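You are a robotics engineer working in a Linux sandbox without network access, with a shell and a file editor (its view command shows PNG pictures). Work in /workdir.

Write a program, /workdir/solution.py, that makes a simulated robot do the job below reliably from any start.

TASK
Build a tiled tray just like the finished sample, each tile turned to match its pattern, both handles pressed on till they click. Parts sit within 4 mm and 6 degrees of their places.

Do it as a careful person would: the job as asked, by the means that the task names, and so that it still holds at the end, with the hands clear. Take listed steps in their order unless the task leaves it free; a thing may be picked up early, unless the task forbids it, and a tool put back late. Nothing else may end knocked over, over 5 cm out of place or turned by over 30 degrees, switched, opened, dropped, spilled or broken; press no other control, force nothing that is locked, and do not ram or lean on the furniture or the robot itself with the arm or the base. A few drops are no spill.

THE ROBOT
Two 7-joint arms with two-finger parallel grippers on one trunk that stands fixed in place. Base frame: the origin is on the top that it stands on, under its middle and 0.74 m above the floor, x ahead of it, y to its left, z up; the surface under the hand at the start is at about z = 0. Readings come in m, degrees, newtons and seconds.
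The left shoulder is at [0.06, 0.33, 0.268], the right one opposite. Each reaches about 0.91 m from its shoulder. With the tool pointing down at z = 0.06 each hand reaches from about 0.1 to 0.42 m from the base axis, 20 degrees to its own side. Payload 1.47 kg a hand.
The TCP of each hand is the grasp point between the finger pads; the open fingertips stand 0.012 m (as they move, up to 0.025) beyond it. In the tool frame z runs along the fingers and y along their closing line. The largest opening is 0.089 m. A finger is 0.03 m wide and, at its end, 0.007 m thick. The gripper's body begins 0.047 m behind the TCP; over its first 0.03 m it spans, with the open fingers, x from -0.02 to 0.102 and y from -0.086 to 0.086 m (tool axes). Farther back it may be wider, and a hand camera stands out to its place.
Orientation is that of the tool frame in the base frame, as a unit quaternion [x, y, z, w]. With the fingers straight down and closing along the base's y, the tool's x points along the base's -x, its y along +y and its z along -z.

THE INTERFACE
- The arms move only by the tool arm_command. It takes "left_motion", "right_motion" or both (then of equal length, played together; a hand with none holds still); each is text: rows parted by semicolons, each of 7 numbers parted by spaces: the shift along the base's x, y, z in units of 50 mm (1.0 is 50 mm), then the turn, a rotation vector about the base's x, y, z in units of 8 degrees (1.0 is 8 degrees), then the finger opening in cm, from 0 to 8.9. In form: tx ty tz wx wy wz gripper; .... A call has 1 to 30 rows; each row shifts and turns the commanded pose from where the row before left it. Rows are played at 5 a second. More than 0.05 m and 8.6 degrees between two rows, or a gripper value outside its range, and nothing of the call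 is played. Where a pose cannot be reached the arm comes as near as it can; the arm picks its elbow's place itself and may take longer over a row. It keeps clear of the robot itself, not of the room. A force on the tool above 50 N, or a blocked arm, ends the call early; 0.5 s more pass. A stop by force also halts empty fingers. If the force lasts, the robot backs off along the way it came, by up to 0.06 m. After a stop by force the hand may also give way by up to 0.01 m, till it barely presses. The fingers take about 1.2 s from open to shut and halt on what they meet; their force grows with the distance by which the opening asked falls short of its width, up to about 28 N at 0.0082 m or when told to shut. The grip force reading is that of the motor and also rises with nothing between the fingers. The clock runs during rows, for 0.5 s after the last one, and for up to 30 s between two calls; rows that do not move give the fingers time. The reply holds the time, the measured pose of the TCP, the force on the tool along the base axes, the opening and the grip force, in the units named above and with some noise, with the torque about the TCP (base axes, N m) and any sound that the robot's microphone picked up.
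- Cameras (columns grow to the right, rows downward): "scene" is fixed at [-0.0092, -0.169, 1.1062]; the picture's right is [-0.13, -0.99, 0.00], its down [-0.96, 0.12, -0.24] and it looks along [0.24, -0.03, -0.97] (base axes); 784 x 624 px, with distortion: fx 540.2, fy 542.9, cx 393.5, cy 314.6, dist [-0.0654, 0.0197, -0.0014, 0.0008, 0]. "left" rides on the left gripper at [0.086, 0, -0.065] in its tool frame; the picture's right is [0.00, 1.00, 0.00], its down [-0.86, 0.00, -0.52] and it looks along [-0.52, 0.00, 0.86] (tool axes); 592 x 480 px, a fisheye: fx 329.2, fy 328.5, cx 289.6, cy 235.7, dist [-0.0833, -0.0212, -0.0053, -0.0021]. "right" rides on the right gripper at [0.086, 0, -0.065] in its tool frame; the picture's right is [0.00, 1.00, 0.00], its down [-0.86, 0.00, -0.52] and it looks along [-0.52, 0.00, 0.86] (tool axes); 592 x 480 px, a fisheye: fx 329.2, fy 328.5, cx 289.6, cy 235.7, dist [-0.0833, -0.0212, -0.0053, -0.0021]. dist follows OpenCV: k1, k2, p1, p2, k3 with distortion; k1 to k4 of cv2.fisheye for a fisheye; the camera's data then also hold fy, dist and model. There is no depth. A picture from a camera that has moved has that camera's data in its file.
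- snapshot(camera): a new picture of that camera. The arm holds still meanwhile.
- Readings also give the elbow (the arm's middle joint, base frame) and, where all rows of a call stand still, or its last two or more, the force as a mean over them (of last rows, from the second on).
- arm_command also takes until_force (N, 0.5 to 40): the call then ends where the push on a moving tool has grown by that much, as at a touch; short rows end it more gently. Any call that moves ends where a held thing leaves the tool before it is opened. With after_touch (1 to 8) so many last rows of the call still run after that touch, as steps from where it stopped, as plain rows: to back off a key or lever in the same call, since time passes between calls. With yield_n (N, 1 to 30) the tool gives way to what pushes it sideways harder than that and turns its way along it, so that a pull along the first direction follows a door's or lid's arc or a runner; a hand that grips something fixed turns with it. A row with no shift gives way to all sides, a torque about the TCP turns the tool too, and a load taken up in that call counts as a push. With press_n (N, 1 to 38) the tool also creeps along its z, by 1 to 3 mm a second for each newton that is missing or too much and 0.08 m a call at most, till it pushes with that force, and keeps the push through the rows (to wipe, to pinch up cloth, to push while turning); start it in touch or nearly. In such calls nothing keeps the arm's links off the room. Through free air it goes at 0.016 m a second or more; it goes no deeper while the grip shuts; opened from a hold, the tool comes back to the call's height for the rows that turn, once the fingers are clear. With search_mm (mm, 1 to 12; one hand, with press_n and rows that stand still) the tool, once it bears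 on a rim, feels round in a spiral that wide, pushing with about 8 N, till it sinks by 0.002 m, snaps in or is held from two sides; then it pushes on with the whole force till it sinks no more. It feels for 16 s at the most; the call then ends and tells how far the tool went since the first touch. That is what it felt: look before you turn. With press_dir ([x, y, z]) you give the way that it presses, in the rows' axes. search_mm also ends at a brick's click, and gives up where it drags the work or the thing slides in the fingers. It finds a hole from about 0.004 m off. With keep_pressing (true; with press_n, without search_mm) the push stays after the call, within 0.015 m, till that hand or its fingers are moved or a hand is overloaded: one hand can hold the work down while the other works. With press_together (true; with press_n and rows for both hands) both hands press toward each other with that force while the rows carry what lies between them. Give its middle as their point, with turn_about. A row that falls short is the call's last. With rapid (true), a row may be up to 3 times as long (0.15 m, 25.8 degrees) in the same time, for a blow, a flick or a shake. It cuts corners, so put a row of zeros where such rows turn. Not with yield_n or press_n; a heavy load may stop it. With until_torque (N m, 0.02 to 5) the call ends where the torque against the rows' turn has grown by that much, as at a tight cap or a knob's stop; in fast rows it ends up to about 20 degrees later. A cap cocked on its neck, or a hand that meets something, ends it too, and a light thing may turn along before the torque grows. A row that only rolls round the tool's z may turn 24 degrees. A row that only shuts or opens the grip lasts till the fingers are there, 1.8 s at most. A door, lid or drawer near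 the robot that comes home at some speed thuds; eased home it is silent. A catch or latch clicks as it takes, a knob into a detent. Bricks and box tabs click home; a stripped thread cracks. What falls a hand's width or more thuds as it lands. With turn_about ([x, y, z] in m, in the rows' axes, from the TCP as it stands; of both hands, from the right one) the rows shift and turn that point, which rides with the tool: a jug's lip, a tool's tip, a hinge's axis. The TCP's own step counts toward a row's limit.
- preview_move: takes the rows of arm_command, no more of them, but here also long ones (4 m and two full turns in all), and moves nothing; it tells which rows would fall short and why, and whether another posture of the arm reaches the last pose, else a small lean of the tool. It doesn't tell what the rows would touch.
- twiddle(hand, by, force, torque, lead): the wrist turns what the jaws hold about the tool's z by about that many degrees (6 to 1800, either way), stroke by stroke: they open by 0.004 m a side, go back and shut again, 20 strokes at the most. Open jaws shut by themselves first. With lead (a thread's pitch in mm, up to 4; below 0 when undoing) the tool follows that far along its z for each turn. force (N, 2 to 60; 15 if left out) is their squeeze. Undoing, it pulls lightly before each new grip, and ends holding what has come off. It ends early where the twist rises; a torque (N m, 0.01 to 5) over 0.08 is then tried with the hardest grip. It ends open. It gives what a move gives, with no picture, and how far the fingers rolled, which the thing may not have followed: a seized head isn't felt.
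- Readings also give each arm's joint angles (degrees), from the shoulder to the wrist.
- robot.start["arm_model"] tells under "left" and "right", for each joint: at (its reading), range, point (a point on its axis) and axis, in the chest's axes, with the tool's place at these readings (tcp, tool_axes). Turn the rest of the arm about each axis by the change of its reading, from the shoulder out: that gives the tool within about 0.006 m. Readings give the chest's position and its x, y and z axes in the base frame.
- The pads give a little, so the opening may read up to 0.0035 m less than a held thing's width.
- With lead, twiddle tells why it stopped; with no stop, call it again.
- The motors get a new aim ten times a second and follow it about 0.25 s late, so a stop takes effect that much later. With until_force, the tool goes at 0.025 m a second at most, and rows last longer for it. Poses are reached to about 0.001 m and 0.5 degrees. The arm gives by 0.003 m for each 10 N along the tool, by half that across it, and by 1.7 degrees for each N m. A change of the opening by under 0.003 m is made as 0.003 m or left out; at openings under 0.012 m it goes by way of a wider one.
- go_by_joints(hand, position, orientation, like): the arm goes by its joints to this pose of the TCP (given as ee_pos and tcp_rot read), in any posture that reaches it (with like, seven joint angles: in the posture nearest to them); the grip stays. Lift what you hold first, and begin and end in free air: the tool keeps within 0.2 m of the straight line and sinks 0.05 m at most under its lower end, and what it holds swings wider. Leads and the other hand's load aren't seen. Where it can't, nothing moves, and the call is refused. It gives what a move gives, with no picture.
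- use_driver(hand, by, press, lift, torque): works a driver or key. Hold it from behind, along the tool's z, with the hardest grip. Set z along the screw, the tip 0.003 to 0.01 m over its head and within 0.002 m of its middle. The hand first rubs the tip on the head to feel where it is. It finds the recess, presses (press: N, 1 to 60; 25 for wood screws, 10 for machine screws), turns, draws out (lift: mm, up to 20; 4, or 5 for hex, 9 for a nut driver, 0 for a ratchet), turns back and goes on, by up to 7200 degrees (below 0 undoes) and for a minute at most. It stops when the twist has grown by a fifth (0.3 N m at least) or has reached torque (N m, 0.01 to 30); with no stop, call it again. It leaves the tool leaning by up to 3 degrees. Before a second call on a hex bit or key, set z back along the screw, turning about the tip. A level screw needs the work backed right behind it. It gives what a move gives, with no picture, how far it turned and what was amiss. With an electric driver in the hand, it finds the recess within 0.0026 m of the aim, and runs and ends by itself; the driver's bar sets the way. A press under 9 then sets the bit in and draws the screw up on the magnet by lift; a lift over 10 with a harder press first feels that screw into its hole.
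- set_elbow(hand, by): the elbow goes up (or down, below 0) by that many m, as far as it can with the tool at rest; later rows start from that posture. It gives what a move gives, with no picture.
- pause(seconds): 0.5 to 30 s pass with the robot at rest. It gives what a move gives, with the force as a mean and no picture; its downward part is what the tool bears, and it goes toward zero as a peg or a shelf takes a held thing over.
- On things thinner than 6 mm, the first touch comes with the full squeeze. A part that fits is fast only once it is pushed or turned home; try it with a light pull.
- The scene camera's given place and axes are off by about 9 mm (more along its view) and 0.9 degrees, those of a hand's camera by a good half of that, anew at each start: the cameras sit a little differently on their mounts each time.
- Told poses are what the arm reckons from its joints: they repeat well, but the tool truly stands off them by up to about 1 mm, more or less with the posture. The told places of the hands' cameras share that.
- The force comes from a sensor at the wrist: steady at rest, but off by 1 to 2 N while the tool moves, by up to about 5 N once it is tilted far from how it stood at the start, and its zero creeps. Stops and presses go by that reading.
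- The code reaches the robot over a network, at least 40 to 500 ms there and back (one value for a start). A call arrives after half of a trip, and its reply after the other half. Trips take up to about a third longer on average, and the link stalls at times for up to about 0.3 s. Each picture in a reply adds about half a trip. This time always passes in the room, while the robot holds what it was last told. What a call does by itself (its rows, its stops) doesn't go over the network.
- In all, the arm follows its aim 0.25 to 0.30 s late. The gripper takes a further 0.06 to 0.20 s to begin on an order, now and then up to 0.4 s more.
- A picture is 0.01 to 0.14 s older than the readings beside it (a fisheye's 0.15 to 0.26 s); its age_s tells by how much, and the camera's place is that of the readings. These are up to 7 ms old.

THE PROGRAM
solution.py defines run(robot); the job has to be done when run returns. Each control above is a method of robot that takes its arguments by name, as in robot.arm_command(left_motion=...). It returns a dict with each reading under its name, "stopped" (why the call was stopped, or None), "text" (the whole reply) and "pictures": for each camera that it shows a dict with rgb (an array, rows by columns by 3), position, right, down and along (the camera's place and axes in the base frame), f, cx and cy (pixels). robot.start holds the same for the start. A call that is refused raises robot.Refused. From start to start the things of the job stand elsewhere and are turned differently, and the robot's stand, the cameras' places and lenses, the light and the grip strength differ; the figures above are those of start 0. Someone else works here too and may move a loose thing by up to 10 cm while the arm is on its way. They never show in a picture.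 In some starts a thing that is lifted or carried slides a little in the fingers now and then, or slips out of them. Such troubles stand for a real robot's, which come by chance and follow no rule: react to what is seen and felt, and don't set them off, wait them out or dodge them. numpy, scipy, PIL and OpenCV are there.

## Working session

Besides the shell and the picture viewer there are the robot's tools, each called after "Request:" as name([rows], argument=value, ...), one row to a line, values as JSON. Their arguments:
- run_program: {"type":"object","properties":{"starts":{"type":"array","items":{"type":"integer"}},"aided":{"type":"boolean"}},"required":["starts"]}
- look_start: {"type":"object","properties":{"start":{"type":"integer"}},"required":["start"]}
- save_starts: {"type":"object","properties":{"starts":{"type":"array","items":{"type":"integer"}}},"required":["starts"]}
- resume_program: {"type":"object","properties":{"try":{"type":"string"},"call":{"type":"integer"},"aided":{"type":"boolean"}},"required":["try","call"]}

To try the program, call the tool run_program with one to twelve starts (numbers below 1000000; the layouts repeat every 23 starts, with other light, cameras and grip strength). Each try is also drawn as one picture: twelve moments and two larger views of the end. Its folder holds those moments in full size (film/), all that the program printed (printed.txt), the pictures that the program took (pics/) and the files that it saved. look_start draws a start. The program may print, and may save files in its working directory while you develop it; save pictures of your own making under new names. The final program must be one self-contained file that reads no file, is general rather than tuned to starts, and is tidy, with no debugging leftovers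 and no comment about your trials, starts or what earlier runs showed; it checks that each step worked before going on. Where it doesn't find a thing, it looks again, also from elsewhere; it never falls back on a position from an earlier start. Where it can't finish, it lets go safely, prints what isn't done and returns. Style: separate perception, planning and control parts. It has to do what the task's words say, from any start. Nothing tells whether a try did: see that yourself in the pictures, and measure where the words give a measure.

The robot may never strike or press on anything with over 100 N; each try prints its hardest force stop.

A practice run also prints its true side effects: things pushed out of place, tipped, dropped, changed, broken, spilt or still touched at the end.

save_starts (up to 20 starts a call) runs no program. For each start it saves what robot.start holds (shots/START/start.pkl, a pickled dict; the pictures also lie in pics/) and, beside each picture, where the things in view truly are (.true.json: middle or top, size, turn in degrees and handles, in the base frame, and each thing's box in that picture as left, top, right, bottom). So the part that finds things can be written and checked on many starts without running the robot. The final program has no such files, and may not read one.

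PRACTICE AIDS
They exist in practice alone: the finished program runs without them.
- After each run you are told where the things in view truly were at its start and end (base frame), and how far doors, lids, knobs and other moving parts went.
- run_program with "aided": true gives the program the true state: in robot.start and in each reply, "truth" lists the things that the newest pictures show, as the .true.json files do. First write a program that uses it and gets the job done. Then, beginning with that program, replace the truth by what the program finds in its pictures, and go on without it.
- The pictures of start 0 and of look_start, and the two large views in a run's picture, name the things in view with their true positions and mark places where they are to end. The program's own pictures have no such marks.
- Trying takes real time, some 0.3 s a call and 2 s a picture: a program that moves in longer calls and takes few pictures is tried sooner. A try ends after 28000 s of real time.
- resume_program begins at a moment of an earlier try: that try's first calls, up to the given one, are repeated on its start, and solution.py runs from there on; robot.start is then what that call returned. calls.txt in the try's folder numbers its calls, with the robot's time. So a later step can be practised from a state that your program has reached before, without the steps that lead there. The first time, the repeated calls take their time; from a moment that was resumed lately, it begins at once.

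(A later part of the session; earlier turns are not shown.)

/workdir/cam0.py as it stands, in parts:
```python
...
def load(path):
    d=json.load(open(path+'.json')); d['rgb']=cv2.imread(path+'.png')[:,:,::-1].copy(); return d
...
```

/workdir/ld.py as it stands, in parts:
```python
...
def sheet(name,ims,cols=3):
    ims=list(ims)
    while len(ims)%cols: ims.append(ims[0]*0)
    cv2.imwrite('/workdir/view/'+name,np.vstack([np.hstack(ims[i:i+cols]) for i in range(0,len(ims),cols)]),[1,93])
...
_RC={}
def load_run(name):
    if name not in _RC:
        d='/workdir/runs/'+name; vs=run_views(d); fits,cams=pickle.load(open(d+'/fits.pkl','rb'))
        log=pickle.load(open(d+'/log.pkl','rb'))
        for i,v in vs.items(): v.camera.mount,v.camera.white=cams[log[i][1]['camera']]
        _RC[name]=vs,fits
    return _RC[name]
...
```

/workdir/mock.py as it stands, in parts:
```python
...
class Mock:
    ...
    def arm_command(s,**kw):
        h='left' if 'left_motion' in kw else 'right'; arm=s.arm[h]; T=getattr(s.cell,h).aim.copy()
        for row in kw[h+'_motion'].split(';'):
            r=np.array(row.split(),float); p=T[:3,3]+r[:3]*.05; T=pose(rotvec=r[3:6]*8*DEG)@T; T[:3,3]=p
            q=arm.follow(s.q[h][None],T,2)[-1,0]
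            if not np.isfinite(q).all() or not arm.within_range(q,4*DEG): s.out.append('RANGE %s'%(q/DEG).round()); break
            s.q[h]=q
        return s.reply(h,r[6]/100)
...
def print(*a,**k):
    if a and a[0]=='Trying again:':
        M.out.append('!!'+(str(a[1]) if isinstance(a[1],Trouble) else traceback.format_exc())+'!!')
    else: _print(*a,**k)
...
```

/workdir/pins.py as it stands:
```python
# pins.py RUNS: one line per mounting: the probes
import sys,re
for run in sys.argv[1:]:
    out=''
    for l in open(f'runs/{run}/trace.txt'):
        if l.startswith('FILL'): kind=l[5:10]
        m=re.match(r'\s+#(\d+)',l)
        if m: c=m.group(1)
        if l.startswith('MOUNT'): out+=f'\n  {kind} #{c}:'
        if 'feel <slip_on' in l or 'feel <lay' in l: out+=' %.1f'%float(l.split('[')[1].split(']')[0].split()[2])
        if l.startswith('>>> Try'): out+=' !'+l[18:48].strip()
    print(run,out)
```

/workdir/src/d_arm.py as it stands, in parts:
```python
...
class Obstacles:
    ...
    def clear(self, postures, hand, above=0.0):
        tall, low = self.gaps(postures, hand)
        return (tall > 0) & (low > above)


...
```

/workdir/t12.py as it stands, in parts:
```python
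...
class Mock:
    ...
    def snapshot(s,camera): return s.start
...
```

```bash
cd /workdir && sed -n 130,140p runs/010_start4/calls.txt | cut -c1-200; head -3 runs/010_start4/calls.txt | cut -c1-200; cat xlib.py | head -40; python - <<'E'
import json
for t in json.load(open('/workdir/shots/0/pics/000_scene.true.json'))['things']: print(json.dumps(t)[:260])
E
```

```text
130 244.7 s arm_command
131 246.4 s arm_command
132 249.2 s go_by_joints
133 249.4 s snapshot
134 251.1 s arm_command
135 255.2 s arm_command
136 257.5 s arm_command
137 259.8 s arm_command
138 262.1 s arm_command
139 263.3 s arm_command
140 265.1 s go_by_joints
1 8.2 s go_by_joints
2 11.1 s go_by_joints
3 11.4 s snapshot
import numpy as np, time, pickle
from scipy.spatial.transform import Rotation as Rot
np.set_printoptions(precision=4,suppress=True,linewidth=160)
DOWN=Rot.from_quat([0,1,0,0])
def ori(yaw,pitch=0,roll=0):
    return Rot.from_euler('z',yaw,degrees=True)*Rot.from_euler('y',pitch,degrees=True)*Rot.from_euler('x',roll,degrees=True)*DOWN
class X:
    def __init__(s,robot):
        s.r=robot; s.st=dict(robot.start); s.cmd={}; s.g={'left':8.9,'right':8.9}; s.log=[]
        for h in ('left','right'): s.sync(h)
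    def sync(s,h): s.cmd[h]=(np.array(s.st[h+'_ee_pos']),Rot.from_quat(s.st[h+'_tcp_rot']))
    def note(s,h,tag,t):
        st=s.st; p,R=s.cmd[h]
        s.log.append((tag,h,p,R.as_quat(),{k:v for k,v in st.items() if k not in('pictures',)}))
        print(tag,h,'%.1fs'%(time.time()-t),'t',st.get('t'),'p',st[h+'_ee_pos'],'e',(np.array(st[h+'_ee_pos'])-p)*1000,(Rot.from_quat(st[h+'_tcp_rot'])*R.inv()).as_rotvec(degrees=True).round(1),'q',st[h+'_joint angles'],'F',st[h+'_contact_force'],'w',st[h+'_gripper_width'],st[h+'_gripper_force'],st['stopped'] or '')
        extra={k:v for k,v in st.items() if not k.startswith(('left','right','chest')) and k not in('t','text','stopped','pictures','truth')}
        if extra: print('    ',extra)
    def move(s,h,p=None,R=None,g=None,step=0.04,hold=0,**kw):
        p0,R0=s.cmd[h]
        p=p0 if p is None else np.array(p,float); R=R0 if R is None else R
        if g is not None: s.g[h]=g
        d=p-p0; w=(R*R0.inv()).as_rotvec(degrees=True)
        n=min(30-hold,int(max(np.linalg.norm(d)/step,np.linalg.norm(w)/8))+1)
        row=' '.join('%.5f'%v for v in [*(d/n/0.05),*(w/n/8),s.g[h]])
        t=time.time()
        s.st=s.r.arm_command(**{h+'_motion':';'.join([row]*n+['0 0 0 0 0 0 %.3f'%s.g[h]]*hold)},**kw)
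        s.cmd[h]=(p,R)
        s.note(h,'move',t)
        if s.st['stopped']: s.sync(h)
    def joints(s,h,p,R,like=None):
        t=time.time()
        try:
            kw={} if like is None else {'like':list(like)}
            s.st=s.r.go_by_joints(hand=h,position=list(p),orientation=list(map(float,R.as_quat())),**kw)
        except s.r.Refused as e: print('REFUSED',e); return False
        s.cmd[h]=(np.array(p,float),R); s.note(h,'joints',t)
        if s.st['stopped']: s.sync(h)
        return True
    def snap(s,h):
        r=s.r.snapshot(camera=h); s.log.append(('snap',h,r['pictures'][h],r.get('truth'))); return r
{"name": "tray bottom", "centre": [0.368, -0.434, 0.02], "size": [0.235, 0.185, 0.039], "yaw": 91.0, "tilt": 0, "foot_top_z": [0.0, 0.039], "box": [429, 198, 553, 299]}
{"name": "corner tile", "centre": [0.285, -0.052, 0.013], "size": [0.05, 0.05, 0.009], "yaw": -87.0, "tilt": 0, "foot_top_z": [0.008, 0.017], "box": [303, 296, 330, 323]}
{"name": "border tile", "centre": [0.203, -0.056, 0.013], "size": [0.05, 0.05, 0.009], "yaw": -1.0, "tilt": 0, "foot_top_z": [0.008, 0.017], "box": [309, 334, 336, 362]}
{"name": "border tile", "centre": [0.455, -0.052, 0.013], "size": [0.05, 0.05, 0.009], "yaw": -180.0, "tilt": 0, "foot_top_z": [0.008, 0.017], "box": [296, 220, 321, 246]}
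{"name": "corner tile", "centre": [0.461, 0.029, 0.013], "size": [0.05, 0.05, 0.009], "yaw": -5.0, "tilt": 0, "foot_top_z": [0.008, 0.017], "box": [258, 224, 283, 248]}
{"name": "border tile", "centre": [0.366, 0.034, 0.013], "size": [0.05, 0.05, 0.009], "yaw": -93.0, "tilt": 0, "foot_top_z": [0.008, 0.017], "box": [260, 265, 285, 291]}
{"name": "flower tile", "centre": [0.285, -0.139, 0.013], "size": [0.05, 0.05, 0.009], "yaw": 0.0, "tilt": 0, "foot_top_z": [0.008, 0.017], "box": [345, 291, 371, 317]}
{"name": "flower tile", "centre": [0.37, -0.052, 0.013], "size": [0.05, 0.05, 0.009], "yaw": 3.0, "tilt": 0, "foot_top_z": [0.008, 0.017], "box": [299, 257, 326, 285]}
{"name": "border tile", "centre": [0.205, 0.037, 0.013], "size": [0.05, 0.05, 0.009], "yaw": -88.0, "tilt": 0, "foot_top_z": [0.008, 0.017], "box": [263, 338, 291, 368]}
{"name": "corner tile", "centre": [0.282, 0.034, 0.013], "size": [0.05, 0.05, 0.009], "yaw": 3.0, "tilt": 0, "foot_top_z": [0.008, 0.017], "box": [262, 303, 290, 330]}
{"name": "border tile", "centre": [0.208, -0.135, 0.013], "size": [0.05, 0.05, 0.009], "yaw": 99.0, "tilt": 0, "foot_top_z": [0.008, 0.017], "box": [346, 325, 376, 356]}
{"name": "border tile", "centre": [0.461, -0.137, 0.013], "size": [0.05, 0.05, 0.009], "yaw": 179.0, "tilt": 0, "foot_top_z": [0.008, 0.017], "box": [335, 214, 360, 238]}
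{"name": "corner tile", "centre": [0.367, -0.145, 0.013], "size": [0.05, 0.05, 0.009], "yaw": 3.0, "tilt": 0, "foot_top_z": [0.008, 0.017], "box": [343, 253, 370, 279]}
{"name": "long rail", "centre": [0.174, -0.343, 0.01], "size": [0.235, 0.016, 0.02], "yaw": -114.0, "tilt": 0, "foot_top_z": [0.0, 0.02], "box": [407, 324, 429, 338]}
{"name": "short rail", "centre": [0.32, -0.63, 0.01], "size": [0.185, 0.016, 0.02], "yaw": 0.0, "tilt": 0, "foot_top_z": [0.0, 0.02], "box": [571, 217, 598, 300]}
{"name": "long rail", "centre": [0.242, -0.591, 0.01], "size": [0.235, 0.016, 0.02], "yaw": -3.0, "tilt": 0, "foot_top_z": [0.0, 0.02], "box": [560, 243, 587, 351]}
```

```bash
cd /workdir && cat > solution.py <<'E'
import numpy as np
def run(robot):
    def show(tag, r):
        print(tag, r['right_ee_pos'], r['right_contact_force'], r['right_torque'], (r['stopped'] or '')[:60], {k: v for k, v in r.items() if not k.startswith(('left', 'right', 'chest', 'stopped')) and k not in ('text', 'pictures', 'truth')})
    show('start', robot.start)
    for f in (5, 14, 18, 22, 26, 30, 35, 40):
        r = robot.arm_command(right_motion=';'.join(['0 0 -0.02 0 0 0 0'] * 25), until_force=f)
        show(f, r)
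    r = robot.arm_command(right_motion=';'.join(['0 0 0 0 0 0 0'] * 15), press_n=38)
    show('press', r); print(r['text'][-400:])
    r = robot.arm_command(right_motion=';'.join(['0 0 0.2 0 0 0 0'] * 3))
    show('up', r)
    r = robot.arm_command(right_motion=';'.join(['0 0 -0.04 0 0 0 0'] * 25), until_force=3)
    show('down', r)
    r = robot.arm_command(right_motion=';'.join(['0 0 0.2 0 0 0 0'] * 3))
    r = robot.arm_command(right_motion=';'.join(['-0.09 -0.83 0 0 0 0 0'] * 2))
    for f in (5, 14, 18, 22, 26, 30, 35, 40):
        r = robot.arm_command(right_motion=';'.join(['0 0 -0.02 0 0 0 0'] * 30), until_force=f)
        show(f, r)
    r = robot.arm_command(right_motion=';'.join(['0 0 0.2 0 0 0 0'] * 5))
    robot.snapshot(camera='right')
E
```

```text
(no output)
```

Request:
resume_program(try="010_start4", call=134)

```text
start 4: the program ran to its end; ended at 327 s after 23 calls; force stops 0; side effects: none; picture: runs/011_start4/film.png
truly, at the start (base frame, m): tray bottom middle [0.311, -0.029, 0.02], turned -160.0 degrees; corner tile middle [0.285, 0.298, 0.013], turned -87.0 degrees; border tile middle [0.21, 0.302, 0.013], turned -6.0 degrees; border tile middle [0.455, 0.298, 0.013], turned -180.0 degrees; corner tile middle [0.461, 0.382, 0.013], turned -11.0 degrees; border tile middle [0.37, 0.385, 0.013], turned -91.0 degrees; flower tile middle [0.286, 0.217, 0.013], turned 0.0 degrees; flower tile middle [0.371, 0.301, 0.013], turned 4.0 degrees; border tile middle [0.202, 0.392, 0.013], turned -92.0 degrees; corner tile middle [0.285, 0.385, 0.013], turned 1.0 degrees; border tile middle [0.194, 0.211, 0.013], turned 97.0 degrees; border tile middle [0.461, 0.207, 0.013], turned -174.0 degrees; corner tile middle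 [0.367, 0.211, 0.013], turned 2.0 degrees; long rail middle [0.32, -0.18, 0.01], turned 0.0 degrees; short rail middle [0.291, -0.292, 0.01], turned -3.0 degrees; long rail middle [0.309, -0.234, 0.01], turned 7.0 degrees
truly, at the end (base frame, m): tray bottom middle [0.319, -0.025, 0.02], turned 174.0 degrees; corner tile middle [0.285, 0.298, 0.013], turned -87.0 degrees; border tile middle [0.21, 0.302, 0.013], turned -6.0 degrees; border tile middle [0.455, 0.298, 0.013], turned -180.0 degrees; corner tile middle [0.461, 0.382, 0.013], turned -11.0 degrees; border tile middle [0.37, 0.385, 0.013], turned -91.0 degrees; flower tile middle [0.286, 0.217, 0.013], turned 0.0 degrees; flower tile middle [0.371, 0.301, 0.013], turned 4.0 degrees; border tile middle [0.202, 0.392, 0.013], turned -92.0 degrees; corner tile middle [0.285, 0.385, 0.013], turned 1.0 degrees; border tile middle [0.194, 0.211, 0.013], turned 97.0 degrees; border tile middle [0.461, 0.207, 0.013], turned -174.0 degrees; corner tile middle [0.367, 0.211, 0.013], turned 2.0 degrees; long rail middle [0.328, 0.059, 0.018], turned -6.0 degrees; short rail middle [0.21, -0.013, 0.018], turned 84.0 degrees; long rail middle [0.31, -0.108, 0.018], turned -6.0 degrees
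e on the tool change {'t': 261.0}
22 [0.4285, 0.0017, 0.0984] [0.1, 0.2, 1.7] [-0.01, 0.02, 0.01] stopped in row 13 (right hand): the force on the tool change {'t': 264.4}
26 [0.4289, 0.0016, 0.0984] [-0.2, 0.0, 1.7] [0.01, -0.01, 0.02] stopped in row 15 (right hand): the force on the tool change {'t': 268.2}
30 [0.4291, 0.0016, 0.0984] [-0.1, 0.3, 1.9] [-0.04, 0.01, 0.03] stopped in row 17 (right hand): the force on the tool change {'t': 272.4}
35 [0.4295, 0.0022, 0.0985] [-0.7, 0.3, 2.2] [-0.02, 0.03, 0.04] stopped in row 19 (right hand): the force on the tool change {'t': 277.0}
40 [0.4299, 0.002, 0.0985] [-0.5, 0.4, 2.6] [-0.06, 0.0, 0.04] stopped in row 22 (right hand): the force on the tool change {'t': 282.3}
press [0.4314, 0.003, 0.0981] [-10.2, -9.3, 37.0] [-0.28, 0.42, 0.05]  {'t': 286.1}
0]
right_mean force: [-9.44, -8.36, 33.89]
right_torque: [-0.28, 0.42, 0.05]
right_gripper_width: 0.0
right_gripper_force: 21.8
right_joint angles: [35.1, 15.3, 7.0, 120.8, -2.6, 43.5, -130.4]
right_elbow: [0.1608, -0.2509, 0.537]
right joints allow a turn about the tool's z of: [350.0, -50.0]
chest position: [0.0, 0.0, 0.2679]
chest axes: [[1.0, 0.0, 0.0005], [0.0, 1.0, 0.0], [-0.0005, 0.0, 1.0]]
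up [0.4279, 0.0006, 0.1079] [0.3, 0.1, 0.0] [-0.01, 0.04, 0.03]  {'t': 287.5}
down [0.4286, 0.001, 0.0986] [0.2, 0.5, 0.4] [-0.04, 0.04, 0.02] stopped in row 7 (right hand): the force on the tool changed {'t': 289.7}
5 [0.42, -0.0817, 0.099] [0.0, 0.1, 0.2] [-0.01, 0.01, 0.03]  {'t': 299.8}
14 [0.4205, -0.0821, 0.0985] [0.3, 0.4, 1.0] [-0.05, 0.03, 0.02] stopped in row 9 (right hand): the force on the tool changed {'t': 302.4}
18 [0.4205, -0.0824, 0.0985] [-0.2, -0.1, 1.3] [-0.03, 0.02, 0.03] stopped in row 10 (right hand): the force on the tool change {'t': 305.1}
22 [0.4214, -0.0824, 0.0986] [-0.1, 0.0, 1.2] [-0.04, 0.02, 0.03] stopped in row 12 (right hand): the force on the tool change {'t': 308.4}
26 [0.4219, -0.0824, 0.0987] [-0.4, -0.1, 1.7] [-0.04, 0.02, 0.03] stopped in row 14 (right hand): the force on the tool change {'t': 311.9}
30 [0.4219, -0.0821, 0.0985] [-0.6, -0.4, 2.1] [-0.04, 0.02, 0.02] stopped in row 15 (right hand): the force on the tool change {'t': 315.8}
35 [0.4216, -0.0819, 0.098] [-0.8, 0.2, 1.7] [-0.04, 0.03, 0.03] stopped in row 18 (right hand): the force on the tool change {'t': 320.1, 'heard': 'snap'}
40 [0.4211, -0.0824, 0.098] [0.3, -0.3, 1.6] [-0.04, 0.05, 0.04] stopped in row 18 (right hand): the force on the tool change {'t': 324.6}
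```

```bash
cd /workdir && head -8 runs/011_start4/printed.txt | cut -c1-200; ls runs/011_start4/pics | tail -2; cat runs/011_start4/pics/$(ls runs/011_start4/pics | grep json | tail -1) | head -c 600
```

```text
start [0.4281, 0.0009, 0.111] [0.1, 0.2, -0.2] [-0.04, 0.01, 0.03]  {'t': 251.1, 'arm_model': {'left': {'at': [65.12, -46.83, -36.3, 127.08, -25.6, 93.27, -143.14], 'range': [[-175.0, 175.0], [-116.0,
5 [0.4287, 0.0015, 0.0985] [0.2, 0.2, 0.6] [-0.05, 0.04, 0.02] stopped in row 17 (right hand): the force on the tool change {'t': 255.2}
14 [0.4289, 0.0018, 0.0985] [-0.3, 0.0, 1.6] [-0.08, 0.02, 0.03] stopped in row 10 (right hand): the force on the tool change {'t': 257.9}
18 [0.4291, 0.0016, 0.0985] [-0.3, -0.4, 1.6] [-0.03, 0.05, 0.03] stopped in row 12 (right hand): the force on the tool change {'t': 261.0}
22 [0.4285, 0.0017, 0.0984] [0.1, 0.2, 1.7] [-0.01, 0.02, 0.01] stopped in row 13 (right hand): the force on the tool change {'t': 264.4}
26 [0.4289, 0.0016, 0.0984] [-0.2, 0.0, 1.7] [0.01, -0.01, 0.02] stopped in row 15 (right hand): the force on the tool change {'t': 268.2}
30 [0.4291, 0.0016, 0.0984] [-0.1, 0.3, 1.9] [-0.04, 0.01, 0.03] stopped in row 17 (right hand): the force on the tool change {'t': 272.4}
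35 [0.4295, 0.0022, 0.0985] [-0.7, 0.3, 2.2] [-0.02, 0.03, 0.04] stopped in row 19 (right hand): the force on the tool change {'t': 277.0}
192_right.json
192_right.png
{"position": [0.3349, -0.0756, 0.2119], "right": [0.102, 0.9948, 0.0024], "down": [0.8507, -0.0884, 0.5182], "along": [0.5158, -0.0507, -0.8553], "f": 329.2, "cx": 289.6, "cy": 235.7, "fy": 328.5, "dist": [-0.0833, -0.0212, -0.0053, -0.0021], "model": "fisheye", "age_s": 0.219}
```

View /workdir/runs/011_start4/film.png

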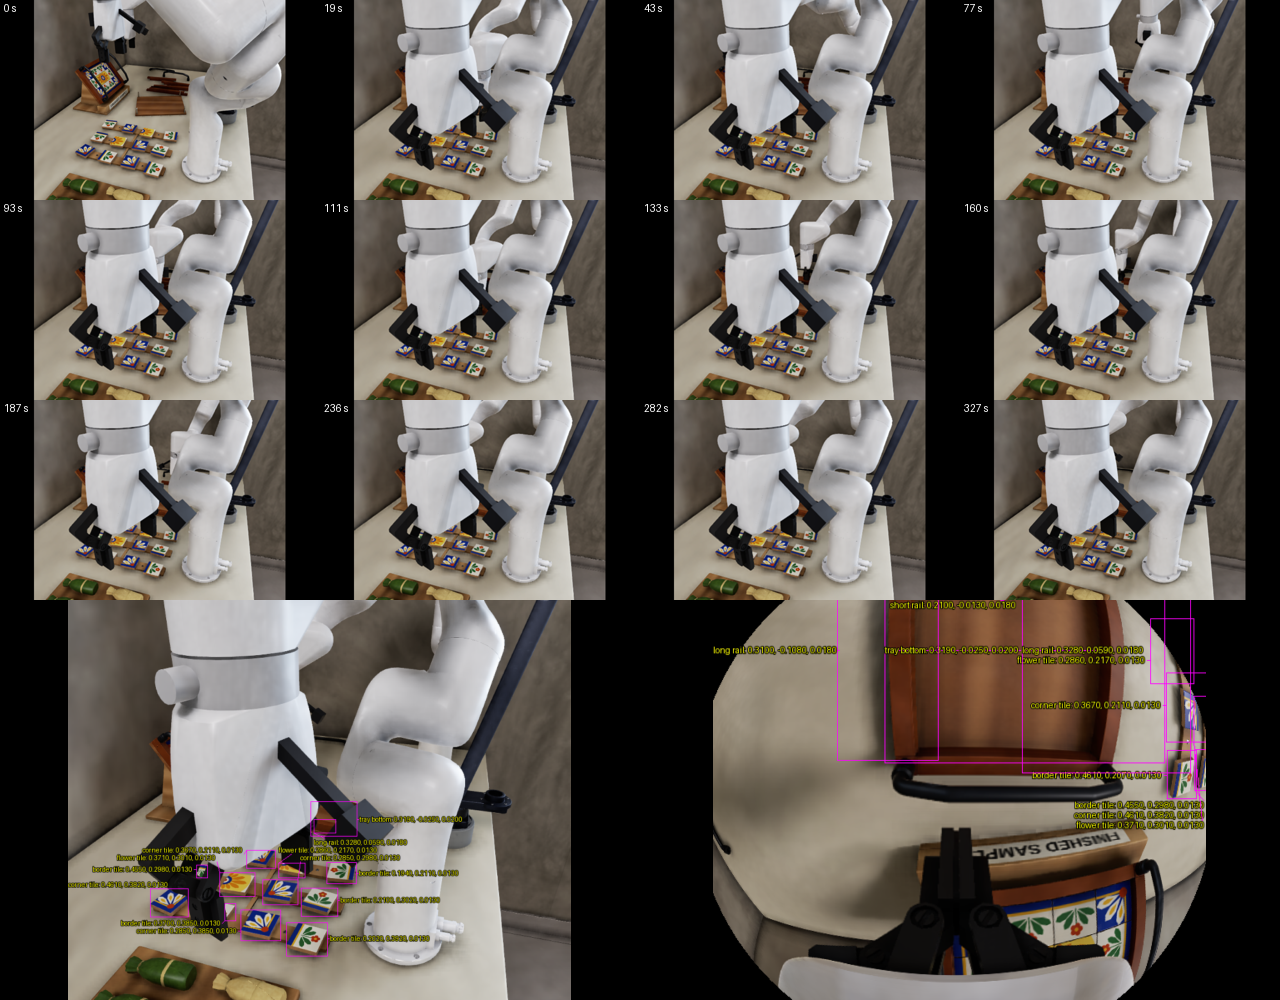

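```bash
cd /workdir && cat > x3.py <<'E'
import numpy as np
def run(robot):
    def show(tag, r):
        print(tag, r['right_ee_pos'], r['right_contact_force'], (r['stopped'] or '')[11:17], {k: v for k, v in r.items() if not k.startswith(('left', 'right', 'chest', 'stopped')) and k not in ('text', 'pictures', 'truth', 'arm_model', 't')})
    at = [42.0]
    def goto(along):
        d = (along - at[0]) / 84; at[0] = along
        robot.arm_command(right_motion=';'.join(['%f %f 0 0 0 0 0' % (0.09 * d, 0.83 * d)] * 2))
    def press(forces):
        for f in forces:
            r = robot.arm_command(right_motion=';'.join(['0 0 -0.03 0 0 0 0'] * 30), until_force=f)
            show('%s %s' % (at[0], f), r)
        robot.arm_command(right_motion=';'.join(['0 0 0.12 0 0 0 0'] * 2))
    press([3]); goto(-42); press([3]); goto(0); press([3, 15, 20, 25, 30, 35, 40])
    goto(42); press([3, 40]); goto(-42); press([3, 40]); goto(42); press([3])
    goto(-70); press([3, 30, 40]); goto(70); press([3, 30, 40]); goto(0); press([3])
E
cp x3.py solution.py
```

```text
(no output)
```

Request:
resume_program(try="010_start4", call=134)

```text
start 4: the program crashed; ended at 306 s after 26 calls; force stops 0; side effects: none; picture: runs/012_start4/film.png
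truly, at the start (base frame, m): tray bottom middle [0.311, -0.029, 0.02], turned -160.0 degrees; corner tile middle [0.285, 0.298, 0.013], turned -87.0 degrees; border tile middle [0.21, 0.302, 0.013], turned -6.0 degrees; border tile middle [0.455, 0.298, 0.013], turned -180.0 degrees; corner tile middle [0.461, 0.382, 0.013], turned -11.0 degrees; border tile middle [0.37, 0.385, 0.013], turned -91.0 degrees; flower tile middle [0.286, 0.217, 0.013], turned 0.0 degrees; flower tile middle [0.371, 0.301, 0.013], turned 4.0 degrees; border tile middle [0.202, 0.392, 0.013], turned -92.0 degrees; corner tile middle [0.285, 0.385, 0.013], turned 1.0 degrees; border tile middle [0.194, 0.211, 0.013], turned 97.0 degrees; border tile middle [0.461, 0.207, 0.013], turned -174.0 degrees; corner tile middle [0.367, 0.211, 0.013], turned 2.0 degrees; long rail middle [0.32, -0.18, 0.01], turned 0.0 degrees; short rail middle [0.291, -0.292, 0.01], turned -3.0 degrees; long rail middle [0.309, -0.234, 0.01], turned 7.0 degrees
truly, at the end (base frame, m): tray bottom middle [0.317, -0.027, 0.02], turned 174.0 degrees; corner tile middle [0.285, 0.298, 0.013], turned -87.0 degrees; border tile middle [0.21, 0.302, 0.013], turned -6.0 degrees; border tile middle [0.455, 0.298, 0.013], turned -180.0 degrees; corner tile middle [0.461, 0.382, 0.013], turned -11.0 degrees; border tile middle [0.37, 0.385, 0.013], turned -91.0 degrees; flower tile middle [0.286, 0.217, 0.013], turned 0.0 degrees; flower tile middle [0.371, 0.301, 0.013], turned 4.0 degrees; border tile middle [0.202, 0.392, 0.013], turned -92.0 degrees; corner tile middle [0.285, 0.385, 0.013], turned 1.0 degrees; border tile middle [0.194, 0.211, 0.013], turned 97.0 degrees; border tile middle [0.461, 0.207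, 0.013], turned -174.0 degrees; corner tile middle [0.367, 0.211, 0.013], turned 2.0 degrees; long rail middle [0.326, 0.056, 0.018], turned -6.0 degrees; short rail middle [0.208, -0.016, 0.018], turned 84.0 degrees; long rail middle [0.308, -0.111, 0.018], turned -6.0 degrees
42.0 3 [0.4288, 0.0016, 0.0985] [0.0, 0.0, 1.0] row 11 {}
-42 3 [0.4195, -0.0822, 0.0988] [0.1, 0.1, 0.7] row 10 {}
0 3 [0.424, -0.0408, 0.0992] [-0.3, 0.0, 0.5] row 10 {}
0 15 [0.4245, -0.0406, 0.0992] [-0.2, 0.3, 1.3] row 7  {}
0 20 [0.4247, -0.0403, 0.0993] [0.0, 0.4, 1.1] row 9  {}
0 25 [0.4245, -0.0403, 0.0993] [0.2, 0.2, 1.3] row 10 {}
0 30 [0.4248, -0.0402, 0.0978] [-1.3, -0.5, 2.8] row 12 {'heard': 'snap'}
0 35 [0.424, -0.0406, 0.0979] [-0.3, -0.4, 1.4] row 12 {}
0 40 [0.4242, -0.0402, 0.0979] [-0.9, 0.0, 1.9] row 14 {}
42 3 [0.4285, 0.0008, 0.098] [-0.3, 0.2, 0.5] row 10 {}
42 40 [0.4294, 0.0011, 0.0981] [-0.1, -0.3, 1.5] row 15 {}
-42 3 [0.4189, -0.0821, 0.0979] [-0.3, 0.0, 0.7] row 10 {}
-42 40 [0.4202, -0.0818, 0.098] [0.0, 0.2, 0.8] row 14 {}
42 3 [0.4283, 0.0014, 0.0981] [-0.1, -0.1, 0.7] row 10 {}
Traceback (most recent call last):
  File "solution.py", line 16, in run
    goto(-70); press([3, 30, 40]); goto(70); press([3, 30, 40]); goto(0); press([3])
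    ~~~~^^^^^
  File "solution.py", line 8, in goto
    robot.arm_command(right_motion=';'.join(['%f %f 0 0 0 0 0' % (0.09 * d, 0.83 * d)] * 2))
    ~~~~~~~~~~~~~~~~~^^^^^^^^^^^^^^^^^^^^^^^^^^^^^^^^^^^^^^^^^^^^^^^^^^^^^^^^^^^^^^^^^^^^^^^
Refused: row 1 steps farther than a row can; nothing moved
```

```bash
cd /workdir && cat runs/012_start4/printed.txt | cut -c1-200
```

```text
42.0 3 [0.4288, 0.0016, 0.0985] [0.0, 0.0, 1.0] row 11 {}
-42 3 [0.4195, -0.0822, 0.0988] [0.1, 0.1, 0.7] row 10 {}
0 3 [0.424, -0.0408, 0.0992] [-0.3, 0.0, 0.5] row 10 {}
0 15 [0.4245, -0.0406, 0.0992] [-0.2, 0.3, 1.3] row 7  {}
0 20 [0.4247, -0.0403, 0.0993] [0.0, 0.4, 1.1] row 9  {}
0 25 [0.4245, -0.0403, 0.0993] [0.2, 0.2, 1.3] row 10 {}
0 30 [0.4248, -0.0402, 0.0978] [-1.3, -0.5, 2.8] row 12 {'heard': 'snap'}
0 35 [0.424, -0.0406, 0.0979] [-0.3, -0.4, 1.4] row 12 {}
0 40 [0.4242, -0.0402, 0.0979] [-0.9, 0.0, 1.9] row 14 {}
42 3 [0.4285, 0.0008, 0.098] [-0.3, 0.2, 0.5] row 10 {}
42 40 [0.4294, 0.0011, 0.0981] [-0.1, -0.3, 1.5] row 15 {}
-42 3 [0.4189, -0.0821, 0.0979] [-0.3, 0.0, 0.7] row 10 {}
-42 40 [0.4202, -0.0818, 0.098] [0.0, 0.2, 0.8] row 14 {}
42 3 [0.4283, 0.0014, 0.0981] [-0.1, -0.1, 0.7] row 10 {}
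Traceback (most recent call last):
  File "solution.py", line 16, in run
    goto(-70); press([3, 30, 40]); goto(70); press([3, 30, 40]); goto(0); press([3])
    ~~~~^^^^^
  File "solution.py", line 8, in goto
    robot.arm_command(right_motion=';'.join(['%f %f 0 0 0 0 0' % (0.09 * d, 0.83 * d)] * 2))
    ~~~~~~~~~~~~~~~~~^^^^^^^^^^^^^^^^^^^^^^^^^^^^^^^^^^^^^^^^^^^^^^^^^^^^^^^^^^^^^^^^^^^^^^^
Refused: row 1 steps farther than a row can; nothing moved
```

```bash
cd /workdir && python pins.py 010_start{1,2,3,4,5,11,12} 009_start{7,9,20,22} | cut -c1-230; cat t42.py; python t42.py 010_start1 010_start3 2>&1 | head -60 | cut -c1-170
```

```text
010_start1 
  long  #38: 5.1 0.1 0.1
  long  #73: 5.1 5.9 5.8 4.8 0.3 -0.2
  short #117: 0.9 0.5
  short #133: !the short rail does not sit in
  short #169: 5.0 4.3 0.6 9.0 2.1 6.5 2.1 2.1 -0.2 9.2 5.2 5.9 5.8 5.6 !the short rail does not go ont
  short #291: 4.8 4.7 5.1 4.5 4.7 4.7 5.6 6.4 5.1 5.0 5.0 3.8 !the short rail does not go ont
  short #410: 4.0 5.1 4.8 5.1 5.0 4.9 4.0 5.2 6.5 6.2 !the tray is no longer where it !could not find: tray bottom
010_start2  !a long rail is not in the righ
  long  #64: 0.4 0.9
  long  #91: 5.2 6.2 5.8 6.0 5.9 6.7 7.0 6.0 7.2 6.3 7.0 7.2 !the long rail does not go onto
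  long  #212: 1.0 0.9
  short #229: !a short rail is not in the rig
  short #254: 1.1 0.2 !a short rail did not stay as i !a short rail is no longer wher
010_start3 
  long  #38: 5.3 1.2 0.8
  long  #72: 4.5 -0.2 -0.1
  short #95: 0.2 0.6
  short #111: 5.4 14.0 15.0 13.8 12.7 11.4 14.6 13.0 15.0 14.8 5.5 14.8 !the short rail does not go ont
  short #230: 4.9 4.7 5.1 4.5 5.8 5.4 5.1 5.9 5.7 5.6 6.0 5.7 !the short rail does not go ont
  short #349: 5.9 5.1 5.8 5.0 5.7 5.6 6.3 9.0 8.5 9.2 9.2 10.2 !the short rail does not go ont
  short #468: 6.4 !the tray is no longer where it !could not find: tray bottom
010_start4 
  long  #37: 1.2 0.5
  long  #64: 0.3 1.1
  short #80: 0.6 0.6
  short #97: 0.8 0.7
  handl #113: 4.7 0.7 2.1 !a handle did not stay as it wa !a handle did not stay as it wa !a handle did not stay as it wa !a handle did not stay as it wa !a handle did not stay as it wa
010_start5 
  long  #39: 0.6 1.2 !a long rail is not in the righ
  long  #92: 5.7 6.8 6.2 6.4 5.7 0.3 0.8
  short #163: 5.3 4.6 4.8 5.2 5.2 -0.0 9.2 5.0 5.3 5.9 6.1 5.9 6.2 !the short rail does not go ont
  short #286: 4.9 5.3 4.3 1.0 8.7 3.6 4.2 4.0 6.8 6.7 6.3 4.8 !the right hand does not get to
  short #402: 1.0 9.2 1.3 1.1
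  short #428: 0.8 1.0 !a handle did not stay as it wa !a handle did not stay as it wa
010_start11 
  long  #37: 0.8 0.7
  long  #64: 0.3 1.0
  short #80: 0.7 8.8 2.1 0.3 6.7
  short #111: 5.4 5.5 6.0 6.6 4.8 6.0 5.8 6.3 5.3 6.2 6.1 5.8 !the short rail does not go ont
  short #230: 0.2 1.3 !a handle did not stay as it wa !a handle did not stay as it wa !a handle did not stay as it wa !a handle did not stay as it wa
010_start12 
  long  #38: 0.0 0.5
  long  #65: 0.6 0.9
  short #81: 0.8 2.6
  short #98: 5.4 5.0 5.4 5.5 5.2 5.1 4.7 5.2 5.3 6.0 5.9 5.9 !the short rail does not go ont
  short #217: !a short rail is not in the rig
  short #263: 6.1 6.3 6.1 5.7 6.6 5.8 5.8 6.5 5.7 6.4 6.1 6.1 !the right hand does not get to
  short #383: 8.0 7.4 7.3 7.9 7.8 7.5 7.4 7.3 7.6 7.4 6.9 6.8 !the short rail does not go ont !could not find: tray bottom
009_start7 
  long  #36: -0.2 1.7
  long  #60: 9.1 9.6 6.3 8.6 9.9 10.6 6.2 9.9 9.4 9.3 9.3 8.8 8.7 7.3 7.8 7.6 -1.1 0.5
  short #138: -0.2 -0.1
  short #154: !no clear way for the right arm !no clear way for the right arm
  short #211: 3.0 2.7 -0.4 -0.4 !a handle did not stay as it wa !a handle did not stay as it wa !a handle did not stay as it wa !a handle did not stay as it wa
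009_start9 
  long  #36: 9.4 2.4 -0.5 2.2
  long  #58: 9.7 9.8 9.0 8.3 8.9 9.4 8.4 10.4 8.6 8.7 8.4 10.5 9.2 !the tray is no longer where it
  long  #149: 8.5 8.0 8.7 8.0 9.0 !the tray is no longer where it
  long  #208: 8.2 9.9 9.2 10.2 9.6 9.2 9.6 !the tray is no longer where it
  long  #275: 10.4 9.4 !the tray is no longer where it
  long  #322: 4.2 5.8 4.1 4.6 4.2 4.0 !the tray is no longer where it
  long  #385: 2.1 3.6 8.2 !the tray is no longer where it
009_start20 
  long  #39: -0.8 0.6
  long  #63: -0.2 0.4
  short #78: 5.4 -0.5 1.4
  handl #100: 3.1 4.7 !cannot see how the handle sits
  handl #149: 3.7 3.8 3.8 !the handle has turned in the f
  handl #201: 3.4 1.8 !the handle has turned in the f
  handl #246: 3.3 3.6 4.1 6.3 !the handle has turned in the f
  handl #302: 3.8 3.2 2.4 2.2 11.3 10.5 11.5 4.1 !the handle has turned in the f
  handl #371: 5.2 3.7 2.9 3.0 2.6 2.7 11.7 4.3 4.4 !the handle has turned in the f
009_start22 
  long  #40: 5.8 -0.9 0.4
  long  #69: 3.0 3.4 2.2 2.3 2.9 2.7 2.3 2.2 -0.2 1.3
  short #115: 3.7 3.2 2.5 2.5 0.1 8.2 2.1 -0.2 -0.1
  short #154: 2.2 1.6 2.3 2.6 2.4 2.0 1.9 1.9 2.2 2.0 1.9 1.9 1.8 1.9 2.3 1.6 1.8 1.9 2.4 2.2 !the short rail does not go ont
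  short #270: 3.9 2.0 2.6 2.0 2.2 2.1 2.5 -0.4 -0.5
  handl #311: 7.3 7.0 !the handle has turned in the f
exec(open('/workdir/ld.py').read())
for run in sys.argv[1:]:
    log=pickle.load(open(f'runs/{run}/log.pkl','rb')); tr=open(f'runs/{run}/trace.txt').read().split('\n'); kind=''; n=0
    for i,l in enumerate(tr):
        if l.startswith('FILL'): kind=l[5:11]
        if 'feel <slip_on_pins' in l:
            c=int(tr[i-1].split()[0][1:]); r,p=log[c][2],log[c-1][2]; Rm=Rotation.from_quat(r['right_tcp_rot']).as_matrix()
            d=lambda k:(np.array(r[k])-p[k])@Rm
            n+=1
            if n<=16: print(run[9:],c,kind,log[c][1].get('until_force'),'left %.1f'%float(l.split('[')[1].split(']')[0].split()[2]),'STOP' if r['stopped'] else '    ','dF',d('right_contact_force').round(1),'dT',d('right_torque').round(2))
1 45 long r 2.5 left 5.1 STOP dF [-0.1  0.  -0.3] dT [ 0.02  0.07 -0.01]
1 52 long r 2.5 left 0.1      dF [-0.  -0.1  0.1] dT [ 0.    0.   -0.01]
1 53 long r 5 left 0.1      dF [ 0.5 -0.1 -1.7] dT [-0.03 -0.   -0.01]
1 79 long r 2.5 left 5.1 STOP dF [ 0.5 -0.7 -0.7] dT [-0.01  0.   -0.04]
1 86 long r 2.5 left 5.9 STOP dF [ 0.1  0.1 -1. ] dT [ 0.02  0.05 -0.03]
1 93 long r 2.5 left 5.8 STOP dF [-0.4 -0.1 -0.8] dT [ 0.02  0.06 -0.  ]
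1 100 long r 2.5 left 4.8 STOP dF [ 0.1 -0.1 -0.2] dT [ 0.01 -0.07 -0.02]
1 107 long r 2.5 left 0.3      dF [-0.2 -0.4  0. ] dT [ 0.   -0.05  0.03]
1 108 long r 5 left -0.2      dF [-0.1  0.4  0.1] dT [-0.01  0.02 -0.03]
1 123 short  2.5 left 0.9      dF [-0.1 -0.1 -0.3] dT [-0.01  0.01  0.  ]
1 124 short  5 left 0.5      dF [-0.3  0.2  0.5] dT [0.03 0.05 0.  ]
1 175 short  2.5 left 5.0 STOP dF [ 0.   0.7 -0.8] dT [0.07 0.01 0.02]
1 182 short  2.5 left 4.3 STOP dF [ 0.1 -0.2 -0.2] dT [-0.   -0.04  0.02]
1 189 short  2.5 left 0.6      dF [-0.  -0.3  0.1] dT [-0.    0.   -0.01]
1 190 short  5 left 9.0 STOP dF [ 0.1  0.1 -0. ] dT [-0.02 -0.03  0.02]
1 197 short  2.5 left 2.1 STOP dF [-0.7 -0.3 -0.8] dT [-0.04  0.02  0.  ]
3 44 long r 2.5 left 5.3 STOP dF [ 0.1 -0.   0.1] dT [ 0.01 -0.01  0.01]
3 51 long r 2.5 left 1.2      dF [ 0.   0.1 -0.1] dT [ 0.01 -0.   -0.01]
3 52 long r 5 left 0.8      dF [ 0.7 -0.4 -1.9] dT [ 0.01 -0.09 -0.02]
3 78 long r 2.5 left 4.5 STOP dF [0.1 0.4 0.3] dT [ 0.05 -0.01 -0.01]
3 85 long r 2.5 left -0.2      dF [-0.1 -0.1 -0.2] dT [-0.01  0.    0.02]
3 86 long r 5 left -0.1      dF [ 0.5 -0.4 -1. ] dT [-0.03  0.12  0.03]
3 101 short  2.5 left 0.2      dF [ 0.4  0.7 -0.2] dT [ 0.03 -0.07  0.03]
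3 102 short  5 left 0.6      dF [-0.4 -0.3 -0.2] dT [ 0.01  0.04 -0.02]
3 117 short  2.5 left 5.4 STOP dF [ 0.4 -0.1 -0.5] dT [-0.06 -0.07  0.01]
3 124 short  2.5 left 14.0 STOP dF [ 0.4 -0.1 -0.1] dT [0.06 0.04 0.05]
3 131 short  2.5 left 15.0 STOP dF [-0.1  0.  -0.1] dT [ 0.01  0.03 -0.  ]
3 138 short  2.5 left 13.8 STOP dF [-0.4  0.3 -0.7] dT [ 0.01 -0.1  -0.02]
3 145 short  2.5 left 12.7 STOP dF [-0.2  1.  -0.8] dT [ 0.09 -0.1  -0.04]
3 152 short  2.5 left 11.4 STOP dF [-0.1  0.7 -0.1] dT [ 0.07  0.03 -0.04]
3 159 short  2.5 left 14.6 STOP dF [ 0.  -0.5 -0.3] dT [0.03 0.01 0.1 ]
3 166 short  2.5 left 13.0 STOP dF [ 0.8 -0.2  0.7] dT [0.05 0.03 0.06]
```

```bash
cd /workdir && grep -n "#10[6-9] \|#11[0-9] \|#12[0-5] " -A2 runs/010_start3/trace.txt | grep -v '^--' | cut -c1-175 | head -50; cat > t46.py <<'E'
exec(open('/workdir/ld.py').read())
ims=[]
for a in sys.argv[1:]:
    run,calls=a.split(':'); vs,_=load_run(run)
    for c in calls.split(','):
        im=np.ascontiguousarray(vs[int(c)].picture['rgb'][...,::-1]); cv2.putText(im,run[4:]+':'+c,(5,15),0,.5,(0,255,255),1); ims.append(im)
    _RC.clear()
sheet('a.jpg',ims,3 if len(ims)>4 else 2)
E
```

```text
173:   #106 t196 go_ r p[ 285.6 -392.    86.6] q[-16 -36   1 174   1  42 -24] F[0.2, 0.5, -0.5] w28.0/0 offlike 1  
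174:   #107 snap 31
175-       fit_loose <pick m1.00 short rail [ 225.92 -401.19    9.56] y7.81 t0.0 moved [ 0.01 -1.47 -0.34]
176:   #108 t198 arm r p[ 285.1 -393.2   53.2] q[-16 -27   1 176   1  31 -24] F[-0.2, 0.5, -0.6] w28.0/0   
177:   #109 t199 arm r p[ 286.1 -393.4   31.3] q[-16 -19   1 176   1  24 -24] F[0.0, 0.7, -1.0] w28.0/0 {'until_force': 4}  
178-       feel <come_down [ 0.24 -0.43  0.06] [-0.13  0.22 -0.02]
179:   #110 t201 arm r p[ 286.1 -393.4   31.3] q[-16 -20   1 176   1  24 -24] F[0.0, 0.6, -1.0] w16.0/25   
180:   #111 t203 arm r p[ 285.5 -392.7   85.8] q[-16 -35   1 174   1  42 -24] F[-0.6, 0.3, -0.9] w16.0/25   
181-MOUNT 
182:   #112 t205 go_ r p[ 334.8 -175.8   94.4] q[ 22 -16   8 158   4  38  35] F[-0.4, 0.1, -1.2] w16.0/25 offlike 1  
183:   #113 snap 32
184-       fit_part <measure_held m1.00 moved [ 0.11  0.68 -0.31] [ 0.29 -0.04 -0.39]
185-       fit_part <measure_held m1.00 moved [-0.    0.7  -0.01] [ 0.02 -0.   -0.37]
186:   #114 t207 arm r p[279.4 -99.5  94.5] q[ 29 -16  18 158   9  38  49] F[-0.1, 0.2, -1.2] w16.0/25   
187:   #115 snap 33
188-       fit_outlines <fit_tray m0.94 moved [-1.07  0.19 -0.42] -0.10
189:   #116 t210 arm r p[ 339.4 -141.3   69.7] q[ 22  -8  12 155   3  32  41] F[-0.4, 0.1, -1.2] w16.0/25   
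190:   #117 t213 arm r p[ 339.2 -141.3   59.8] q[ 22  -6  12 156   3  30  42] F[0.0, 0.1, -0.7] w16.0/25 {'until_force': 2.5} stopped in row 14 (right hand): TOUCH 
191-       feel <slip_on_pins [-0.16 -0.19  5.4 ] [0.15 0.01 0.16]
192:   #118 t214 arm r p[ 339.2 -141.4   86.3] q[ 22 -11  12 155   4  36  40] F[0.0, 0.7, -1.4] w16.0/25   
193:   #119 t215 arm r p[ 334.3 -176.2   94.5] q[ 21 -17   9 158   5  38  36] F[0.2, 0.4, -0.9] w16.0/25   
194:   #120 snap 34
195-       fit_part <measure_held m1.00 moved [0.26 0.01 4.27] [-0.2   3.68 -0.01]
196-       fit_part <measure_held m1.00 moved [-0.86  0.27  0.02] [ 0.01  0.02 -0.17]
197:   #121 t218 arm r p[279.4 -99.2  93.9] q[ 28 -16  19 158   9  38  49] F[-0.2, -0.1, -1.0] w16.0/25   
198:   #122 snap 35
199-       fit_outlines <fit_tray m0.94 moved [-0.36 -0.   -0.38] 0.11
200:   #123 t220 arm r p[ 339.4 -141.1   69.8] q[ 21  -8  13 155   4  32  41] F[-0.6, 0.2, -0.1] w16.0/25   
201:   #124 t222 arm r p[ 339.4 -140.8   68.4] q[ 21  -7  13 155   4  32  41] F[-0.2, 0.2, 0.0] w16.0/25 {'until_force': 2.5} stopped in row 5 (right hand): TOUCH 
202-       feel <slip_on_pins [-0.73  0.31 14.01] [0.05 0.2  0.1 ]
203:   #125 t223 arm r p[ 339.5 -141.2   86.3] q[ 21 -11  13 154   4  36  41] F[-0.2, 0.4, -1.0] w16.0/25   
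204-   #126 t224 arm r p[ 334.2 -176.3   94. ] q[ 20 -17  10 158   5  38  35] F[0.3, 0.7, -1.0] w16.0/25   
205-   #127 snap 36
```

```bash
cd /workdir && sed -i "s/^    vs,_=load_run(run)$/    _RC.clear(); vs=None; vs,_=load_run(run)/" t45.py && python t45.py 010_start{1,3,5,11,12} 2>&1 | cut -c1-150
```

```text
start1 long  41 43 m0.99 near [-0. -0.] far [-0. -0.] 3 [5.14, 0.08, 0.08]
start1 long  75 77 m1.00 near [0.1 0.2] far [ 0.1 -0.1] 6 [5.12, 5.88, 5.82, 4.83, 0.35]
start1 short 119 121 m1.00 near [0.8 0. ] far [0.8 0.1] 2 [0.87, 0.47]
start1 short 171 173 m0.91 near [0.7 0. ] far [0.7 0.1] 14 [5.04, 4.31, 0.62, 9.02, 2.13]
start1 short 293 295 m1.00 near [1.  0.2] far [ 1.  -0.6] 12 [4.76, 4.73, 5.09, 4.45, 4.68]
start3 long  40 42 m1.00 near [0. 0.] far [ 0. -0.] 3 [5.32, 1.21, 0.81]
start3 long  74 76 m1.00 near [-0.  0.] far [-0. -0.] 3 [4.5, -0.16, -0.06]
start3 short 97 99 m1.00 near [0.  0.1] far [ 0.  -0.1] 2 [0.21, 0.61]
start3 short 113 115 m1.00 near [ 0.2 -0.1] far [0.2 0. ] 12 [5.4, 14.01, 14.97, 13.85, 12.73]
start3 short 232 234 m0.96 near [ 0.2 -0.1] far [ 0.2 -0. ] 12 [4.91, 4.68, 5.1, 4.49, 5.77]
start3 short 351 353 m0.91 near [ 0.3 -0.1] far [0.3 0.1] 12 [5.89, 5.09, 5.79, 5.03, 5.67]
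start5 long  41 43 m1.00 near [ 0. -0.] far [0. 0.] 2 [0.62, 1.22]
start5 long  95 97 m1.00 near [ 0.2 -0.2] far [0.2 0.4] 7 [5.73, 6.77, 6.15, 6.43, 5.73]
start5 short 166 168 m1.00 near [ 1.2 -0.3] far [1.2 0.1] 13 [5.35, 4.63, 4.77, 5.17, 5.15]
start5 short 289 291 m1.00 near [1.  0.2] far [ 1.  -0.6] 12 [4.93, 5.28, 4.32, 1.04, 8.74]
start11 long  39 41 m1.00 near [-0.  0.] far [-0.  0.] 2 [0.8, 0.7]
start11 long  66 68 m1.00 near [-0.  -0.2] far [-0.   0.1] 2 [0.31, 1.01]
start11 short 82 84 m1.00 near [0.3 0.2] far [ 0.3 -0.2] 5 [0.65, 8.75, 2.15, 0.26, 6.66]
start11 short 113 115 m1.00 near [0.6 0.1] far [ 0.6 -0.7] 12 [5.36, 5.54, 5.97, 6.62, 4.81]
start11 short 233 235 m1.00 near [ 1.1 -0.2] far [1.1 0.1] 2 [0.16, 1.26]
start12 long  40 42 m1.00 near [ 0. -0.] far [0. 0.] 2 [0.03, 0.53]
start12 long  67 69 m0.94 near [0.  0.3] far [0.  0.2] 2 [0.63, 0.93]
start12 short 84 86 m0.91 near [0.7 0.4] far [ 0.7 -0.5] 2 [0.76, 2.56]
start12 short 100 102 m1.00 near [1.  0.3] far [ 1.  -0.9] 12 [5.42, 5.05, 5.44, 5.51, 5.21]
start12 short 265 267 m1.00 near [1.  0.3] far [ 1.  -1.1] 12 [6.1, 6.33, 6.12, 5.69, 6.56]
start12 short 385 387 m1.00 near [1.  0.4] far [ 0.9 -0.9] 12 [8.0, 7.4, 7.34, 7.92, 7.82]
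```

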